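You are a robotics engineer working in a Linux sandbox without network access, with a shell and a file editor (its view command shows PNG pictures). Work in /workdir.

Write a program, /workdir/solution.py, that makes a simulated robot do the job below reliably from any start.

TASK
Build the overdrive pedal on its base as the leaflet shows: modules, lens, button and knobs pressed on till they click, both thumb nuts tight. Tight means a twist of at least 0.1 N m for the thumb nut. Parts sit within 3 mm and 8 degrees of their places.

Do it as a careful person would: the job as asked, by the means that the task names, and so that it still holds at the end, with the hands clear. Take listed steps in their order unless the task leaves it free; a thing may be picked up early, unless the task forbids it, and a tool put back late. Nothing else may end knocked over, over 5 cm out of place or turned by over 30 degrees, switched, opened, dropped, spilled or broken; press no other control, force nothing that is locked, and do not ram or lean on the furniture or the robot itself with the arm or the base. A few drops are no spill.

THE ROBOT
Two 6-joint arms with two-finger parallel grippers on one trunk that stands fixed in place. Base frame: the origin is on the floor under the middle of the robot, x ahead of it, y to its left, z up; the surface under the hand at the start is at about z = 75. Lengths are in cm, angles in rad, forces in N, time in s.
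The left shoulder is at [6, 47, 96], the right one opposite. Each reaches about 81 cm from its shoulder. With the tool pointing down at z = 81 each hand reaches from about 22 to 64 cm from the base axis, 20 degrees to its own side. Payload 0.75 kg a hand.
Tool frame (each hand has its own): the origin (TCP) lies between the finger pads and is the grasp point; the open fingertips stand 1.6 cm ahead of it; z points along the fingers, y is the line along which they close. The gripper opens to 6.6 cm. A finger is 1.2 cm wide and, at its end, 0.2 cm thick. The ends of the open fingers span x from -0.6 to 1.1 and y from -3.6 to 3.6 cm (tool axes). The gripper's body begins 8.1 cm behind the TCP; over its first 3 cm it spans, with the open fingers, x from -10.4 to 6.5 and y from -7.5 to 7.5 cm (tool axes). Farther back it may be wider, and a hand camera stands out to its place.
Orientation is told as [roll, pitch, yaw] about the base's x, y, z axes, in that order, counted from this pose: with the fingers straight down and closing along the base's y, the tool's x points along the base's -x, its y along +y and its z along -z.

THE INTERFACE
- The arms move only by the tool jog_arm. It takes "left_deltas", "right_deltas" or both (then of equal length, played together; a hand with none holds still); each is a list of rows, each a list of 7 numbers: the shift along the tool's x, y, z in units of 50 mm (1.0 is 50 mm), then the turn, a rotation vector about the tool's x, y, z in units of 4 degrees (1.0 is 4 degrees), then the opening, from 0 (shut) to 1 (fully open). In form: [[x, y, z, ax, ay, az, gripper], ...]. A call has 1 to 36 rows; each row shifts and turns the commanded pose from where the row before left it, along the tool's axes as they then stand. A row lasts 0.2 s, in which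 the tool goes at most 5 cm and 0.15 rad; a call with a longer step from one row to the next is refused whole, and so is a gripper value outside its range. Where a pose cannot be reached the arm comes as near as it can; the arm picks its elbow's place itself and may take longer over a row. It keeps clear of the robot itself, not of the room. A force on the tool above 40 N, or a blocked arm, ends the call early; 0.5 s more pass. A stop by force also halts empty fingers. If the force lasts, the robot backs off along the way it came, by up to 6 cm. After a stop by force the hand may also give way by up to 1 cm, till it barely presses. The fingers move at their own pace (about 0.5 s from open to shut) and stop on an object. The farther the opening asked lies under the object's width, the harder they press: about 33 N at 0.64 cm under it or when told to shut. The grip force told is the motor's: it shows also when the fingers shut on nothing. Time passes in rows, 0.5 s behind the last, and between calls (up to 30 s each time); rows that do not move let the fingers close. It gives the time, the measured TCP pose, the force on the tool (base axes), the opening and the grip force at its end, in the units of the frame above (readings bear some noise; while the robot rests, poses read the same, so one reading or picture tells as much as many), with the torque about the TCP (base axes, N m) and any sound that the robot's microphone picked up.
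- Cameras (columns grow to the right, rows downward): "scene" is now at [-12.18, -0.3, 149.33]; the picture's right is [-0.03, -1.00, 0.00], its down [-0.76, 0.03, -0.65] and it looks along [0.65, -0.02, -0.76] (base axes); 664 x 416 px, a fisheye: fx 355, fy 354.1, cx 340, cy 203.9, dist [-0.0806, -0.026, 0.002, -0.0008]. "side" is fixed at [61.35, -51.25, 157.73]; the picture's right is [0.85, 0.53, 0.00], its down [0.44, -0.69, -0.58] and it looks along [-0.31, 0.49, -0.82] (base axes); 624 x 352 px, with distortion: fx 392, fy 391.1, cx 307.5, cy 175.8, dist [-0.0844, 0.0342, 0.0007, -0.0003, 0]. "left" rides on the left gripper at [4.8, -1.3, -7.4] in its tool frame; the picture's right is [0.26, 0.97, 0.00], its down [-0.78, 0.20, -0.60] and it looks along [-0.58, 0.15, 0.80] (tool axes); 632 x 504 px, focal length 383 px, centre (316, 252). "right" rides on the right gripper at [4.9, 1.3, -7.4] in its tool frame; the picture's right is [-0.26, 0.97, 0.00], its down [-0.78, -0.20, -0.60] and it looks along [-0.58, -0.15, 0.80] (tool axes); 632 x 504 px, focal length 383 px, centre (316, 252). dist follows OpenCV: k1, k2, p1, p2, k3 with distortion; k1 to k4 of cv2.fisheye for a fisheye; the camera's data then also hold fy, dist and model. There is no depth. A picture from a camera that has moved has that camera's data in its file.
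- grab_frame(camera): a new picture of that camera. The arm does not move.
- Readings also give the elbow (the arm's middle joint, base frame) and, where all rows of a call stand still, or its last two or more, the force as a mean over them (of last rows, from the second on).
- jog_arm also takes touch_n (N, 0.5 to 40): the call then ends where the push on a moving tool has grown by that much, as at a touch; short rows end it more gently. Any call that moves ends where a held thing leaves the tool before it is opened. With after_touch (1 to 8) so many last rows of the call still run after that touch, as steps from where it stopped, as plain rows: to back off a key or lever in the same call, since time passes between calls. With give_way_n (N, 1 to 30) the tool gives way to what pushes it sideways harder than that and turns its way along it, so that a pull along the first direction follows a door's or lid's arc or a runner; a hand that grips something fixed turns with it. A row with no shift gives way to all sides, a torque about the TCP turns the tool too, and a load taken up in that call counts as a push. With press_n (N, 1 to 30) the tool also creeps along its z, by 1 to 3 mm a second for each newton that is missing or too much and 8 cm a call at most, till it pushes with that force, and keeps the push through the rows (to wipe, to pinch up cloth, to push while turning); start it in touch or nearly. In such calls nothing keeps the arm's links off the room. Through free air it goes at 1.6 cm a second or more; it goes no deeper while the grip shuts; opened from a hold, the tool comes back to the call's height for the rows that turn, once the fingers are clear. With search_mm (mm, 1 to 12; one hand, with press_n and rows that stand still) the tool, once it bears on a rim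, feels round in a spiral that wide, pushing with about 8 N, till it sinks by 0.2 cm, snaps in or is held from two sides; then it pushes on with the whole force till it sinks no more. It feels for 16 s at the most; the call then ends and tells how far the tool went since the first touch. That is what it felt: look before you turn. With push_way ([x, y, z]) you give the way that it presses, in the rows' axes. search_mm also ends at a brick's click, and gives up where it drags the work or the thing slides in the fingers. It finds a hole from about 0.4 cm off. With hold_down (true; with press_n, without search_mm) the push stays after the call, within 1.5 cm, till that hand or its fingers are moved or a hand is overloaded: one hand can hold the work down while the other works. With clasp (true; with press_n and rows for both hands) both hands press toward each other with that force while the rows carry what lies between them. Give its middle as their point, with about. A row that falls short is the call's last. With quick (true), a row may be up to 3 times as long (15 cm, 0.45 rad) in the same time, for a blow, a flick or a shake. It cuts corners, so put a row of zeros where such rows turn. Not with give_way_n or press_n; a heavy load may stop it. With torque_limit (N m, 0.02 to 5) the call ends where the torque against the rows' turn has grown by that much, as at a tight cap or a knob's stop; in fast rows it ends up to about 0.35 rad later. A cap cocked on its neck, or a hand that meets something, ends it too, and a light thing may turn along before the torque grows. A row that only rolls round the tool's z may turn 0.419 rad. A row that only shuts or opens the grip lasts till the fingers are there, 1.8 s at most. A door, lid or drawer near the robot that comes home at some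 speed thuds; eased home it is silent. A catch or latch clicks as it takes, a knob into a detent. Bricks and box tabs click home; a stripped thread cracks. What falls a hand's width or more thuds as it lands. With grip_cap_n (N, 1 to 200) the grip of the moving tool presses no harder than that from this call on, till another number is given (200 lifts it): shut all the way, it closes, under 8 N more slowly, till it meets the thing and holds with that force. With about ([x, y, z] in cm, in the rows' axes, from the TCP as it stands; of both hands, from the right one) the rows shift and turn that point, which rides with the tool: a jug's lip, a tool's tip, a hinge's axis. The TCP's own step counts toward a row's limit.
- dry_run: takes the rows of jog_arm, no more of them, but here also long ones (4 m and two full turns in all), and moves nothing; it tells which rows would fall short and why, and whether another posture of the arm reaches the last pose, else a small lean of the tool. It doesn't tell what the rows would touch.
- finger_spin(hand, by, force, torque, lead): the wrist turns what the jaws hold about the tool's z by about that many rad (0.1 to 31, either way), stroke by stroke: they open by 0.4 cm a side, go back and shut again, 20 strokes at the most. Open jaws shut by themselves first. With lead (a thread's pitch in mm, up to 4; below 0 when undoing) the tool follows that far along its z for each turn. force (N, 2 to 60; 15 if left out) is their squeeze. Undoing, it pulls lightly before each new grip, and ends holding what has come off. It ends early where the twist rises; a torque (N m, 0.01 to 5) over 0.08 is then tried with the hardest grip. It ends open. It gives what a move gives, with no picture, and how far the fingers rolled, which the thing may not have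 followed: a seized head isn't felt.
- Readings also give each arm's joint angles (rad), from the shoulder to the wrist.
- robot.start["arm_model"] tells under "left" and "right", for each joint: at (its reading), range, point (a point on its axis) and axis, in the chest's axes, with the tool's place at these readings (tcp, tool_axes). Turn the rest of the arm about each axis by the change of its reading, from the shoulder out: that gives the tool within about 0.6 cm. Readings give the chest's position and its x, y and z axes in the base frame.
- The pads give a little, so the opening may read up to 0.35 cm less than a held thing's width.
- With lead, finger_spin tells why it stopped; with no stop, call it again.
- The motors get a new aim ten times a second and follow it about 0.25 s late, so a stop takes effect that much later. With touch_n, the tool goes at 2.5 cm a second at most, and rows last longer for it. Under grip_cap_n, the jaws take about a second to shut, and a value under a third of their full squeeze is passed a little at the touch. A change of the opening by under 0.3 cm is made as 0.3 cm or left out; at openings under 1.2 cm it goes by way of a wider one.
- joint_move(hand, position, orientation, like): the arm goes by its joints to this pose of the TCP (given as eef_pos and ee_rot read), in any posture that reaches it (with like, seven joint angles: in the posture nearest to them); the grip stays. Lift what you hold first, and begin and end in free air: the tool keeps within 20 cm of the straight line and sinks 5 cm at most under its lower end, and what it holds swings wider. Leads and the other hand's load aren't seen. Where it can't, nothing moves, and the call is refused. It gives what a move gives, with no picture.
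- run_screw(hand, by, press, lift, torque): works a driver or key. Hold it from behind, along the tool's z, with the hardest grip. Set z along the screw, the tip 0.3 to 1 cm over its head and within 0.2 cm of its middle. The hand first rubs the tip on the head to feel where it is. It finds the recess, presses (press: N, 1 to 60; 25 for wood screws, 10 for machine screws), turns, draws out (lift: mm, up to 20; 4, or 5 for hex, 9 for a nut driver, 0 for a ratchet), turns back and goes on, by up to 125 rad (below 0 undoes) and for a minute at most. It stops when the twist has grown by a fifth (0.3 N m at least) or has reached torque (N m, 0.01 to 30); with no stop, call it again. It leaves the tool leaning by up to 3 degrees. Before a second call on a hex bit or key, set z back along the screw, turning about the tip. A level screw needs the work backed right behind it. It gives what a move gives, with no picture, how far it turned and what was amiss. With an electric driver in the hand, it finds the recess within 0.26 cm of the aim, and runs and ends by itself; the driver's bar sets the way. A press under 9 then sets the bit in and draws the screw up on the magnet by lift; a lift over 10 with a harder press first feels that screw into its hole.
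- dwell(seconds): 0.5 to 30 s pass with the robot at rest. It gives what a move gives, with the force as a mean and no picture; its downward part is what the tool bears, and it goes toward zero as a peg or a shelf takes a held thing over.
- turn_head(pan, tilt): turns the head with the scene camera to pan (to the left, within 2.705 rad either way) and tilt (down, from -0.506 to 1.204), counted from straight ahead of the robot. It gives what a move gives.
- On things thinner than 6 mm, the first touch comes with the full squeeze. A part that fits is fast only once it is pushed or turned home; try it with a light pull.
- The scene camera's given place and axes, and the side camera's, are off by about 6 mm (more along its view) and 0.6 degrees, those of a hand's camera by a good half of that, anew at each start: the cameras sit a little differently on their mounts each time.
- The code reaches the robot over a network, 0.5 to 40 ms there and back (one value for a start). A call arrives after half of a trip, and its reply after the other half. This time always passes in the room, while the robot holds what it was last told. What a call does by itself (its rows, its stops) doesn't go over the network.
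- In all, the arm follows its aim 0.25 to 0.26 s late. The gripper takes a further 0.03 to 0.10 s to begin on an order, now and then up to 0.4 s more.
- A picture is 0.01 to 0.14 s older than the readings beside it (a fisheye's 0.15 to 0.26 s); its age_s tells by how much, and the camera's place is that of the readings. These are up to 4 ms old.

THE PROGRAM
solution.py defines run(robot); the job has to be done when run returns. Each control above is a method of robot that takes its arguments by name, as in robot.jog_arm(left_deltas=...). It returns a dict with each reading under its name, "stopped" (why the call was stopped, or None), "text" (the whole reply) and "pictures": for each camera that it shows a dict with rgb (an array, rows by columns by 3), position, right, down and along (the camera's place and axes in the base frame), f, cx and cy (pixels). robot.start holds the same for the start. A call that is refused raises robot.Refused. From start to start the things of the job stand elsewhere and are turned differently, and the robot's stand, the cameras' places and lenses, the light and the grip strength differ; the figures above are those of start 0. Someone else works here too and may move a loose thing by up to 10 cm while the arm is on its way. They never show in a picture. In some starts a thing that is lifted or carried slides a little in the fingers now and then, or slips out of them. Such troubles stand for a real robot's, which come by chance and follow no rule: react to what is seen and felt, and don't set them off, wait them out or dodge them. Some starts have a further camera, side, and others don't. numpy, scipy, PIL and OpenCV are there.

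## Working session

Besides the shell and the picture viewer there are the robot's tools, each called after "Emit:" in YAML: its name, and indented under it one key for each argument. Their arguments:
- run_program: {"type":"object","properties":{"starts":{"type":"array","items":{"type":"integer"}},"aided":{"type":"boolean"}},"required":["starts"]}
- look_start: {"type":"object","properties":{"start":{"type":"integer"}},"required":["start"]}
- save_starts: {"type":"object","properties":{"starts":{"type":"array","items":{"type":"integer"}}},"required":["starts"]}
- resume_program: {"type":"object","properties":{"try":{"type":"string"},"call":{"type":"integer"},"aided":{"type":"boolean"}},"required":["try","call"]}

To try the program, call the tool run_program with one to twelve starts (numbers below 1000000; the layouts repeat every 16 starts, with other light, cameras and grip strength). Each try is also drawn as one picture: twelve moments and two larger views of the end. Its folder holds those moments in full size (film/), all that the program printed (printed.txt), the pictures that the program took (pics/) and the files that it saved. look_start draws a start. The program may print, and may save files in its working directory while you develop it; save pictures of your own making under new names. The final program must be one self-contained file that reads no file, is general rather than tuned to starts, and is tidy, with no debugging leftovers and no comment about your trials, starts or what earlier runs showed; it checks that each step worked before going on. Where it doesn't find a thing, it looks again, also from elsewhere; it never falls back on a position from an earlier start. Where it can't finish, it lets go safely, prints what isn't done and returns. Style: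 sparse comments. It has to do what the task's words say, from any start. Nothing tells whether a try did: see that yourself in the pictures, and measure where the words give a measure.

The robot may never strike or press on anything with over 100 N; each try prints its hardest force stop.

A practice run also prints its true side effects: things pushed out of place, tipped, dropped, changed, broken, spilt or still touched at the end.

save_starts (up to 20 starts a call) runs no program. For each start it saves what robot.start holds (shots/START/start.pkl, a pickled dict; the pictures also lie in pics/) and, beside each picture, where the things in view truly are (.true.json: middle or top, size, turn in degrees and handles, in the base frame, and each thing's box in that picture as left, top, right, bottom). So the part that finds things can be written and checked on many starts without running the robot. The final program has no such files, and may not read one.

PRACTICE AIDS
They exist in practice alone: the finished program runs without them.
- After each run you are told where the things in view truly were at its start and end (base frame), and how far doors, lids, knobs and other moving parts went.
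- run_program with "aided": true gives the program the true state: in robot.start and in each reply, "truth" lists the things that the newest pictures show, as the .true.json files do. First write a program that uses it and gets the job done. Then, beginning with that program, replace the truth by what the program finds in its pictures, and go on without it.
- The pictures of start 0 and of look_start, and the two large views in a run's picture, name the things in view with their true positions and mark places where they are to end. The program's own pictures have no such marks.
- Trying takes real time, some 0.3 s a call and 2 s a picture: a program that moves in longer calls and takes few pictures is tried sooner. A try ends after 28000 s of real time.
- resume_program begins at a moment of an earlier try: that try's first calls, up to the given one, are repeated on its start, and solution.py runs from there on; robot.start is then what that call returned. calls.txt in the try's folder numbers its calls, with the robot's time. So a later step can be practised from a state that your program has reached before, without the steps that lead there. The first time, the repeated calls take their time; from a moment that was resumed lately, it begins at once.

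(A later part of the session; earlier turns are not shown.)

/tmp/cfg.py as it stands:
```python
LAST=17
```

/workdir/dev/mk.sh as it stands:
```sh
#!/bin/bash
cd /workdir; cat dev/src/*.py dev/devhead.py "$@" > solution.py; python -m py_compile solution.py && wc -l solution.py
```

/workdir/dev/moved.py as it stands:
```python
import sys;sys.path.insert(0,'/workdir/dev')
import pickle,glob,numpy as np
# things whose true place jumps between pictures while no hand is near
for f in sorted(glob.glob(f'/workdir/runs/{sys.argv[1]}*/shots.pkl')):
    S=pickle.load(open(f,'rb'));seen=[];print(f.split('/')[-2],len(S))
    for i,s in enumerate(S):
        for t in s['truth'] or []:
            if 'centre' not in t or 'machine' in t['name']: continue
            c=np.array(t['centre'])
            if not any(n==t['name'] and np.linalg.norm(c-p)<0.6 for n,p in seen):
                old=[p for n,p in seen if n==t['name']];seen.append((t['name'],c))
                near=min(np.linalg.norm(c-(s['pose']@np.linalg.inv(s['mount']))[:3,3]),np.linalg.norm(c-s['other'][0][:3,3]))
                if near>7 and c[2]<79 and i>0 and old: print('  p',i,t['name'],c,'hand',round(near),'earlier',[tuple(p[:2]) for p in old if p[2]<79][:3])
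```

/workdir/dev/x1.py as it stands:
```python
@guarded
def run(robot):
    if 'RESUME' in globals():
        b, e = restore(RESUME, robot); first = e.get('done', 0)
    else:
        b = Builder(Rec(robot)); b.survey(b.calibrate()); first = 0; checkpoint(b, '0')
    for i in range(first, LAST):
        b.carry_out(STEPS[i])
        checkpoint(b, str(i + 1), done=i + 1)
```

Emit:
run_program:
  starts: [19,20,22,23,24,28]
  aided: true

```text
start 19: the program ran to its end; ended at 1602 s after 967 calls; force stops 0; side effects: none; picture: runs/036_start19/film.png
truly, at the start (base frame, cm): block battery middle [39.9, -28.9, 76.7], turned 50.0 degrees; long spacer middle [36.1, 26.8, 76.8], turned 136.0 degrees; long spacer middle [50.8, 18.3, 76.8], turned -155.0 degrees; pedal circuit board middle [52.0, 0.0, 78.8], turned -90.0 degrees; short spacer middle [31.4, 8.8, 75.8], turned -115.0 degrees; short spacer middle [53.4, 33.4, 76.7], turned -9.0 degrees; pedal cover middle [46.3, 33.8, 78.2], turned -86.0 degrees; tone module middle [53.2, -12.8, 76.5], turned -155.0 degrees; tone module middle [53.8, -26.0, 76.6], turned -96.0 degrees; tone module middle [53.8, -16.0, 76.6], turned -87.0 degrees; thumb nut middle [43.1, -17.2, 76.5], turned -170.0 degrees; thumb nut middle [42.4, -21.0, 76.5], turned -90.0 degrees; lamp lens middle [53.8, -31.0, 76.4], turned -90.0 degrees; foot button middle [50.3, -38.4, 76.5], turned 47.0 degrees; pedal knob middle [47.7, -16.0, 76.8], turned -90.0 degrees; pedal knob middle [47.7, -21.4, 76.8], turned -90.0 degrees
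truly, at the end (base frame, cm): block battery middle [42.6, -0.1, 77.2], turned -90.0 degrees; long spacer middle [42.7, -9.5, 77.3], turned 76.0 degrees; long spacer middle [42.7, 9.5, 77.3], turned -160.0 degrees; pedal circuit board middle [42.7, -0.1, 80.2], turned -90.0 degrees; short spacer middle [42.6, 9.4, 79.2], turned -178.0 degrees; short spacer middle [42.7, -9.5, 79.2], turned -55.0 degrees; pedal cover middle [42.6, 0.0, 78.7], turned -90.0 degrees; tone module middle [42.7, 4.6, 79.2], turned 90.0 degrees; tone module middle [42.7, 1.2, 79.2], turned -91.0 degrees; tone module middle [42.7, -3.3, 79.2], turned -90.0 degrees; thumb nut middle [42.7, 9.4, 81.0], turned 175.0 degrees; thumb nut middle [42.7, -9.6, 81.0], turned -92.0 degrees; lamp lens middle [42.6, -3.4, 80.9], turned -15.0 degrees; foot button middle [42.7, -6.5, 81.9], turned 78.0 degrees; pedal knob middle [42.7, 6.3, 81.4], turned -76.0 degrees; pedal knob middle [42.7, 2.9, 81.4], turned -76.0 degrees
2600 s; cpu 180 MB 1185

start 20: the program ran to its end; ended at 242 s after 143 calls; force stops 0; side effects: none; picture: runs/036_start20/film.png
truly, at the start (base frame, cm): block battery middle [40.8, -12.0, 76.7], turned -11.0 degrees; long spacer middle [37.3, 27.6, 75.9], turned 138.0 degrees; long spacer middle [59.2, 19.3, 76.8], turned 2.0 degrees; pedal circuit board middle [57.0, 5.0, 78.8], turned -90.0 degrees; short spacer middle [53.7, 20.0, 76.7], turned 57.0 degrees; pedal cover middle [58.9, 34.1, 78.2], turned 14.0 degrees; tone module middle [57.2, -24.1, 76.5], turned -145.0 degrees; tone module middle [57.6, -15.1, 76.5], turned 36.0 degrees; tone module middle [56.4, -9.3, 76.5], turned -8.0 degrees; thumb nut middle [47.4, -11.0, 76.5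], turned -90.0 degrees; thumb nut middle [47.4, -16.0, 76.5], turned -90.0 degrees; lamp lens middle [48.1, -27.0, 76.4], turned 137.0 degrees; foot button middle [48.9, -32.6, 76.5], turned 159.0 degrees; pedal knob middle [52.7, -11.0, 76.8], turned -90.0 degrees; pedal knob middle [52.7, -16.4, 76.8], turned -90.0 degrees; pedal knob middle [52.7, -21.8, 76.8], turned -90.0 degrees
truly, at the end (base frame, cm): block battery middle [40.8, -12.0, 76.7], turned -11.0 degrees; long spacer middle [37.3, 27.6, 75.9], turned 138.0 degrees; long spacer middle [47.7, 14.6, 77.3], turned -43.0 degrees; pedal circuit board middle [57.0, 5.0, 78.8], turned -90.0 degrees; short spacer middle [41.8, 24.8, 76.7], turned 12.0 degrees; short spacer middle [53.7, 20.0, 76.7], turned 57.0 degrees; pedal cover middle [58.9, 34.1, 78.2], turned 14.0 degrees; tone module middle [57.2, -24.2, 76.5], turned -145.0 degrees; tone module middle [57.6, -15.1, 76.5], turned 36.0 degrees; tone module middle [56.4, -9.3, 76.5], turned -8.0 degrees; thumb nut middle [47.4, -11.0, 76.5], turned -90.0 degrees; thumb nut middle [47.4, -16.0, 76.5], turned -90.0 degrees; lamp lens middle [48.1, -27.0, 76.4], turned 137.0 degrees; foot button middle [48.9, -32.6, 76.5], turned 159.0 degrees; pedal knob middle [52.7, -11.0, 76.8], turned -90.0 degrees; pedal knob middle [52.7, -16.4, 76.8], turned -90.0 degrees
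unt(step, self.fetch(step))
                     ~~~~~~~~~~^^^^^^
  File "solution.py", line 1675, in fetch
    move = self.move = self.plan(thing, self.place_of(step), step.rise)
                       ~~~~~~~~~^^^^^^^^^^^^^^^^^^^^^^^^^^^^^^^^^^^^^^^
  File "solution.py", line 1557, in plan
    raise Trouble(f"no grip reaches the {thing.kind}")
<run_path>.Trouble: no grip reaches the long spacer

502 s; cpu 170 MB 369

start 22: the program ran to its end; ended at 593 s after 374 calls; force stops 0; side effects: pedal module0 is still touched; picture: runs/036_start22/film.png
truly, at the start (base frame, cm): block battery middle [42.3, -11.9, 76.7], turned 95.0 degrees; long spacer middle [38.4, 20.8, 76.8], turned 51.0 degrees; long spacer middle [38.3, -0.3, 76.8], turned 36.0 degrees; pedal circuit board middle [57.0, 10.0, 78.8], turned -90.0 degrees; short spacer middle [36.5, 8.6, 75.6], turned 94.0 degrees; short spacer middle [49.9, 37.3, 76.7], turned -149.0 degrees; pedal cover middle [59.4, 41.9, 78.2], turned 93.0 degrees; tone module middle [48.2, -15.8, 76.5], turned -143.0 degrees; tone module middle [51.7, -17.4, 76.5], turned -61.0 degrees; tone module middle [58.1, -4.4, 76.5], turned 95.0 degrees; thumb nut middle [54.8, -4.1, 76.5], turned 93.0 degrees; thumb nut middle [47.6, -5.3, 76.5], turned 58.0 degrees; lamp lens middle [52.8, -7.8, 76.4], turned -98.0 degrees; foot button middle [56.4, -31.0, 76.5], turned 121.0 degrees; pedal knob middle [53.7, -11.9, 76.8], turned 10.0 degrees; pedal knob middle [47.7, -22.0, 76.8], turned 178.0 degrees
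truly, at the end (base frame, cm): block battery middle [47.6, 10.1, 77.2], turned -90.0 degrees; long spacer middle [47.7, 19.5, 77.3], turned 52.0 degrees; long spacer middle [47.7, 0.6, 77.3], turned 51.0 degrees; pedal circuit board middle [47.7, 10.1, 80.2], turned -90.0 degrees; short spacer middle [36.5, 8.6, 75.6], turned 94.0 degrees; short spacer middle [49.9, 37.3, 76.7], turned -149.0 degrees; pedal cover middle [59.4, 41.9, 78.2], turned 93.0 degrees; tone module middle [47.7, 14.7, 80.7], turned -91.0 degrees; tone module middle [51.7, -17.4, 76.5], turned -62.0 degrees; tone module middle [58.1, -4.4, 76.5], turned 96.0 degrees; thumb nut middle [54.8, -4.1, 76.5], turned 93.0 degrees; thumb nut middle [47.6, -5.3, 76.5], turned 58.0 degrees; lamp lens middle [52.8, -7.8, 76.4], turned -98.0 degrees; foot button middle [56.4, -31.0, 76.5], turned 121.0 degrees; pedal knob middle [53.7, -11.9, 76.8], turned 10.0 degrees; pedal knob middle [47.7, -22.0, 76.8], turned 178.0 degrees
^^^^^^^^^^^^^^^^^^^^^^^^^^^^^^^^^^^^^^^^^^^^^^^^^^^^^^^^^^^^^^^^^^^^^^^^^^^^^^^^^
  File "solution.py", line 1659, in set_down
    self.travel(arm, shift(0, 0, 1.5) @ pose @ inv(arm.hold))
    ~~~~~~~~~~~^^^^^^^^^^^^^^^^^^^^^^^^^^^^^^^^^^^^^^^^^^^^^^
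  File "solution.py", line 1050, in travel
    raise Trouble(f"no free way for the {arm.name} arm")
<run_path>.Trouble: no free way for the left arm

840 s; cpu 115 MB 641

start 23: the program ran to its end; ended at 98 s after 60 calls; force stops 0; side effects: none; picture: runs/036_start23/film.png
truly, at the start (base frame, cm): block battery middle [37.8, -16.1, 76.7], turned 0.0 degrees; long spacer middle [34.6, 36.6, 76.8], turned 103.0 degrees; long spacer middle [46.0, 38.8, 76.8], turned -111.0 degrees; pedal circuit board middle [52.0, 15.0, 78.8], turned -90.0 degrees; short spacer middle [36.1, 28.7, 76.7], turned 149.0 degrees; short spacer middle [43.2, 31.8, 76.7], turned 42.0 degrees; pedal cover middle [44.3, 46.9, 78.2], turned 164.0 degrees; tone module middle [53.8, -6.0, 76.6], turned -82.0 degrees; tone module middle [42.6, -12.6, 76.5], turned -68.0 degrees; tone module middle [47.4, -8.4, 76.5], turned 114.0 degrees; thumb nut middle [42.6, -3.2, 76.5], turned 24.0 degrees; thumb nut middle [52.4, -8.8, 76.5], turned -89.0 degrees; lamp lens middle [42.9, 1.1, 76.4], turned 128.0 degrees; foot button middle [49.2, -21.0, 76.5], turned 20.0 degrees; pedal knob middle [51.3, -1.8, 76.8], turned -19.0 degrees; pedal knob middle [42.4, -7.7, 76.8], turned -50.0 degrees
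truly, at the end (base frame, cm): block battery middle [37.8, -16.1, 76.7], turned 0.0 degrees; long spacer middle [34.6, 36.6, 76.8], turned 103.0 degrees; long spacer middle [46.0, 38.8, 76.8], turned -111.0 degrees; pedal circuit board middle [52.0, 15.0, 78.8], turned -90.0 degrees; short spacer middle [36.1, 28.7, 76.7], turned 149.0 degrees; short spacer middle [43.2, 31.8, 76.7], turned 42.0 degrees; pedal cover middle [44.3, 46.9, 78.2], turned 164.0 degrees; tone module middle [53.8, -6.0, 76.6], turned -82.0 degrees; tone module middle [42.6, -12.6, 76.5], turned -68.0 degrees; tone module middle [47.4, -8.4, 76.5], turned 114.0 degrees; thumb nut middle [42.6, -3.2, 76.5], turned 24.0 degrees; lamp lens middle [42.9, 1.1, 76.4], turned 128.0 degrees; pedal knob middle [51.3, -1.8, 76.8], turned -19.0 degrees; pedal knob middle [42.4, -7.7, 76.8], turned -50.0 degrees; pedal knob middle [47.7, -11.8, 76.8], turned -90.0 degrees; pedal base middle [42.7, 15.0, 78.7], turned -90.0 degrees
2087, in run
    try: f(robot)
         ~^^^^^^^
  File "solution.py", line 2104, in run
    b = Builder(Rec(robot)); b.survey(b.calibrate()); first = 0; checkpoint(b, '0')
                                      ~~~~~~~~~~~^^
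  File "solution.py", line 1203, in calibrate
    raise Trouble(f"the {arm.name} camera could not be calibrated")
<run_path>.Trouble: the right camera could not be calibrated

102 s; cpu 13 MB 229

start 24: the program ran to its end; ended at 1682 s after 1033 calls; force stops 0; side effects: none; picture: runs/036_start24/film.png
truly, at the start (base frame, cm): block battery middle [36.3, -21.5, 76.7], turned -62.0 degrees; long spacer middle [36.7, 13.3, 76.8], turned 103.0 degrees; long spacer middle [50.3, 28.8, 76.8], turned -82.0 degrees; pedal circuit board middle [52.0, 0.0, 78.8], turned -90.0 degrees; short spacer middle [35.0, 10.4, 76.7], turned 47.0 degrees; short spacer middle [47.8, 9.9, 76.7], turned 84.0 degrees; pedal cover middle [40.2, 29.4, 78.2], turned -64.0 degrees; tone module middle [46.6, -14.0, 76.5], turned -42.0 degrees; tone module middle [51.1, -29.0, 76.5], turned 7.0 degrees; tone module middle [53.4, -13.9, 76.5], turned -115.0 degrees; thumb nut middle [42.4, -16.0, 76.5], turned -90.0 degrees; thumb nut middle [43.7, -26.6, 76.5], turned 20.0 degrees; lamp lens middle [53.8, -31.0, 76.4], turned -90.0 degrees; foot button middle [42.7, -40.8, 76.5], turned -36.0 degrees; pedal knob middle [45.6, -32.4, 76.8], turned -87.0 degrees; pedal knob middle [47.7, -21.4, 76.8], turned -90.0 degrees
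truly, at the end (base frame, cm): block battery middle [42.7, -0.1, 77.2], turned -90.0 degrees; long spacer middle [42.8, 9.5, 77.3], turned 102.0 degrees; long spacer middle [42.8, -9.5, 77.3], turned 128.0 degrees; pedal circuit board middle [42.7, 0.0, 80.2], turned -90.0 degrees; short spacer middle [42.7, 9.5, 79.2], turned 6.0 degrees; pedal cover middle [42.7, 0.0, 78.7], turned -90.0 degrees; tone module middle [42.7, 4.7, 79.2], turned 90.0 degrees; tone module middle [42.7, 1.3, 79.2], turned 90.0 degrees; tone module middle [42.7, -3.2, 79.2], turned 90.0 degrees; thumb nut middle [42.8, 9.5, 81.0], turned -127.0 degrees; thumb nut middle [42.7, -9.5, 81.0], turned 31.0 degrees; lamp lens middle [42.7, -3.4, 80.9], turned -16.0 degrees; foot button middle [42.7, -6.4, 81.9], turned -6.0 degrees; pedal knob middle [42.7, -0.4, 81.4], turned -74.0 degrees; pedal knob middle [42.7, 6.4, 81.4], turned -76.0 degrees; pedal knob middle [42.7, 3.0, 81.4], turned -144.0 degrees
2702 s; cpu 194 MB 1132

start 28: the program ran to its end; ended at 2256 s after 1313 calls; force stops 0; side effects: none; picture: runs/036_start28/film.png
truly, at the start (base frame, cm): block battery middle [43.5, -21.3, 76.7], turned -165.0 degrees; long spacer middle [39.7, 32.8, 76.8], turned -4.0 degrees; long spacer middle [46.3, 34.0, 76.8], turned -52.0 degrees; pedal circuit board middle [57.0, 10.0, 78.8], turned -90.0 degrees; short spacer middle [36.7, 8.9, 75.6], turned -133.0 degrees; pedal cover middle [55.8, 34.4, 78.2], turned -98.0 degrees; tone module middle [56.9, -11.2, 76.5], turned -137.0 degrees; tone module middle [56.9, -17.9, 76.5], turned -69.0 degrees; tone module middle [58.8, -6.0, 76.6], turned -87.0 degrees; thumb nut middle [50.6, -7.6, 76.5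], turned 178.0 degrees; thumb nut middle [47.4, -11.0, 76.5], turned -90.0 degrees; lamp lens middle [54.1, -4.0, 76.4], turned 98.0 degrees; foot button middle [54.0, -29.1, 76.5], turned -160.0 degrees; pedal knob middle [52.8, -15.2, 76.8], turned 180.0 degrees; pedal knob middle [49.2, -20.9, 76.8], turned 25.0 degrees; pedal knob middle [48.2, -14.7, 76.8], turned 46.0 degrees
truly, at the end (base frame, cm): block battery middle [47.8, 10.0, 77.2], turned -90.0 degrees; long spacer middle [47.8, 0.5, 77.3], turned -24.0 degrees; long spacer middle [47.8, 19.5, 77.3], turned -80.0 degrees; pedal circuit board middle [47.8, 10.1, 80.2], turned -90.0 degrees; short spacer middle [47.8, 19.6, 79.2], turned 173.0 degrees; pedal cover middle [47.8, 10.0, 78.7], turned -90.0 degrees; tone module middle [47.8, 14.8, 79.2], turned -90.0 degrees; tone module middle [47.8, 11.4, 79.2], turned -90.0 degrees; tone module middle [47.8, 6.9, 79.2], turned -91.0 degrees; thumb nut middle [47.8, 19.6, 81.0], turned -156.0 degrees; thumb nut middle [47.8, 0.6, 81.0], turned -122.0 degrees; lamp lens middle [47.8, 6.6, 80.9], turned 113.0 degrees; foot button middle [47.8, 3.7, 81.9], turned -131.0 degrees; pedal knob middle [47.8, 13.1, 81.4], turned 178.0 degrees; pedal knob middle [47.8, 9.7, 81.4], turned 26.0 degrees; pedal knob middle [47.8, 16.5, 81.4], turned 45.0 degrees
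3692 s; cpu 240 MB 1132
```

```bash
cd /workdir; dev/S 036; python dev/moved.py 036 | sed 's/np.float64//g' | cut -c1-170
```

```text
== 036_start19
0: p0; 1: lf p1 ease6; 2: lf p2 reg1; 3: rf p1 v0.85/2.28; 4: lf p2 ease3; 5: rs rs lf ls ls lf p2 |the red module did not click ; 6: rs lf p1; 7: rf p1; 8: lf p3 ease3; 9: ls rf p3; 10: lf p1; 11: rf p1 str10; 12: rf p1 str10; 13: rf p3; 14: rf p2; 15: rf p3; 16: rf p2; 17: rf p2; 
  END [2600  
== 036_start20
0: p0; 1: lf p2 ease7; 
  END       |no grip reaches the long spacer  |no grip reaches the long spacer  |no grip reaches the long spacer  |no grip reaches the long spacer  |no grip reaches the long spacer  |no grip reaches the long spacer  |no grip reaches the long spacer  |no grip reaches the long spacer  |no grip reaches the long spacer  |no grip reaches the long spacer 
== 036_start22
0: p0; 1: lf lf p1 |the long spacer went missing ; 2: lf p2 ease5; 3: rs lf p1; 4: lf p2 ease4; 
  END   rs ls lf ls  |the red module did not click  |no free way for the left arm  |no free way for the left arm  |no free way for the left arm  |no free way for the left arm  |no free way for the left arm  |no free way for the left arm  |no free way for the left arm  |no free way for the left arm  |no free way for the left arm 
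== 036_start23

  END   
== 036_start24
0: p0; 1: lf p2; 2: lf p1; 3: rf p1; 4: rf p2; 5: rs ls lf p2; 6: rs ls lf p2; 7: rs rf rs rs rf p3 |the blue module did not click ; 8: lf p2; 9: rf p1 ease3; 10: lf p1; 11: rf p1 str10; 12: rf p1 str10; 13: rf p2; 14: rf p5; 15: rf p2; 16: rf p5; 17: rf p2; 
  END [2702  
== 036_start28
0: p0; 1: lf p2; 2: lf p2 ease4; 3: rs lf ls lf p1 |the battery went missing ; 4: lf p2; 5: rs ls lf ls ls lf p2 |the red module did not click ; 6: rs ls lf ls ls lf p2 |the yellow module did not click ; 7: rs lf p1 reg2; 8: ls ls lf p1; 9: lf p2 reg1 ease5; 10: lf p1; 11: rs lf p1 str10; 12: rf p1 str20; 13: rf p2; 14: rs lf p1; 15: rs lf p3 reg1; 16: rs lf p3; 17: rf p2 reg1; 
  END [3692  
036_start19 327
036_start20 60
  p 1 short spacer [41.8 24.8 76.7] hand 20 earlier [((53.7), (20.0))]
036_start22 142
  p 44 long spacer [42.5 16.  76.8] hand 7 earlier [((38.4), (20.8)), ((38.3), (-0.3))]
036_start23 26
  p 13 pedal knob [ 47.7 -11.8  76.8] hand 24 earlier [((51.3), (-1.8)), ((42.4), (-7.7))]
036_start24 346
  p 71 pedal knob [ 43.2 -22.8  76.8] hand 12 earlier [((45.6), (-32.4)), ((47.7), (-21.4))]
036_start28 388
  p 3 short spacer [49.1 35.2 76.7] hand 27 earlier [((36.7), (8.9))]
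```

```bash
cd /workdir && wc -l dev/src/*.py dev/devhead.py dev/x1.py && cat dev/go.sh dev/S dev/L
```

```text
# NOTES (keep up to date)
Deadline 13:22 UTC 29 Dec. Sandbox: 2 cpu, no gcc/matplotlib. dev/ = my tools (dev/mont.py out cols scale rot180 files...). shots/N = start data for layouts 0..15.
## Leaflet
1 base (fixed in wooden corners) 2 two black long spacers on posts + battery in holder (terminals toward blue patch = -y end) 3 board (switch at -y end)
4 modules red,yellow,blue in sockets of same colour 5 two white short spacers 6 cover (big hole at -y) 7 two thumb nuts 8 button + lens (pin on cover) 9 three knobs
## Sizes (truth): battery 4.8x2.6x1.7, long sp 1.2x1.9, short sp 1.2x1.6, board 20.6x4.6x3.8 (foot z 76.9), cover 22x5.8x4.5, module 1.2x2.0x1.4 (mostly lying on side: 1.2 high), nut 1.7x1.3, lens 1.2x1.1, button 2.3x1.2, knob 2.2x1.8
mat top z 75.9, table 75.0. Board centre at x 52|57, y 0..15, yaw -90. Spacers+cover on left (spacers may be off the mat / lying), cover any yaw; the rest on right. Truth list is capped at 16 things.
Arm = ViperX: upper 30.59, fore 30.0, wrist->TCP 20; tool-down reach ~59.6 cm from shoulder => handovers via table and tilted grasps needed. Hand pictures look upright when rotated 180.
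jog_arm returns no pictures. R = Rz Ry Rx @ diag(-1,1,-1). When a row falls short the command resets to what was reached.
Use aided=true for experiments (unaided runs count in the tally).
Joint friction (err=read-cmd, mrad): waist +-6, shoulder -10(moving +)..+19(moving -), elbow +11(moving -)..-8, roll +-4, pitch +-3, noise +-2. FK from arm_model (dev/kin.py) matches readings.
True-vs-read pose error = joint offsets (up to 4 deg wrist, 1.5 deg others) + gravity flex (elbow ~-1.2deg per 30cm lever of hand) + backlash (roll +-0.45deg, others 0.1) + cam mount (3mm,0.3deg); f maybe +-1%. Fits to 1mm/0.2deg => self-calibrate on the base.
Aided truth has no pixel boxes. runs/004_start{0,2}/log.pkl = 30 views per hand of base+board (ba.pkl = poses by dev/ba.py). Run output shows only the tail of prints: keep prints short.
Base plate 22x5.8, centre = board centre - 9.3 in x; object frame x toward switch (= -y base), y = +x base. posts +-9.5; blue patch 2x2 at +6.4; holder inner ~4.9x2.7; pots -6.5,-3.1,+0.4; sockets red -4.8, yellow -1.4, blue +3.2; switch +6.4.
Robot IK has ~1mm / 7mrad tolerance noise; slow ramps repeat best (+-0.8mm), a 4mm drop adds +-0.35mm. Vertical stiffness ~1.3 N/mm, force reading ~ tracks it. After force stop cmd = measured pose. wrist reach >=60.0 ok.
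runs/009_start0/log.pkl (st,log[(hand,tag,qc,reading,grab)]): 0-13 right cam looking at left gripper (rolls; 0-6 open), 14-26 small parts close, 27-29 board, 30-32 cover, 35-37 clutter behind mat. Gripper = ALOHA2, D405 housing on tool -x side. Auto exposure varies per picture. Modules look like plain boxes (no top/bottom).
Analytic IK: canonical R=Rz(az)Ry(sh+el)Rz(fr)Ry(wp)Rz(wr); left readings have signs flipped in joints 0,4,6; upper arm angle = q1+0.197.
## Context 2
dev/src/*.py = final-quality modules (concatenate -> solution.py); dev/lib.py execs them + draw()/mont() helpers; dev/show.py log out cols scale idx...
Finger inner faces recede ~4.5 deg toward the root: a held part >=1.2 wide is still visible through the slit from the own camera. Idle hand can act as "watcher" (board, cover).
   229 dev/src/a_geom.py
   155 dev/src/b_parts.py
   291 dev/src/c_vision.py
   262 dev/src/d_arm.py
   285 dev/src/e_bench.py
   195 dev/src/f_find.py
   141 dev/src/g_plan.py
   123 dev/src/h_work.py
   330 dev/src/i_build.py
    86 dev/devhead.py
     9 dev/x1.py
  2106 total
#!/bin/bash
# go.sh LAST [run ck] [tail]
cd /workdir; echo "LAST=$1" > /tmp/cfg.py
if [ -n "$2" ]; then d=$(ls -d runs/$2* | tail -1); echo "RESUME='/workdir/$d/ck_$3.pkl'" >> /tmp/cfg.py; grep "CHECKPOINT $3 " $d/log.txt; echo $d; fi
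dev/mk.sh /tmp/cfg.py ${4:-dev/x1.py}
#!/bin/bash
# S run : one line per step
for d in /workdir/runs/$1*; do echo == $(basename $d); awk '/ move /{m=m" "substr($0,match($0,/(left|right) (final|stage)/),1) substr($0,match($0,/(final|stage)/),1)} /PECK|TUCK/{p++} /REGAUGE/{r++} /stroke/{k++} /lower (0.16|0.28|-0.06|0.1 )/{e++} /TROUBLE/{t=t" |"substr($0,index($0,"TROUBLE")+8,36)} /heard/&&!/snap/{t=t" H:"substr($0,index($0,"heard")+7,12)} /verify/{if($5<0.7||$6>2)v=v" v"$5"/"$6} /CHECKPOINT/{printf "%s:%s p%d%s%s%s%s%s%s; ", $5,m,p,(r?" reg"r:""),(e?" ease"e:""),(k?" str"k:""),v,t,""; p=0;r=0;k=0;e=0;m="";t="";v=""} END{print "\n  END",$1,m,t}' $d/log.txt; done
#!/bin/bash
# L [run] : show log of the newest run
d=$(ls -d /workdir/runs/${1:-*}* | tail -1); echo $d; grep -v "glance\|rival\|found\| peg " $d/log.txt | cut -c1-${W:-230} | sed 's/  */ /g; s/np.float64//g'
```

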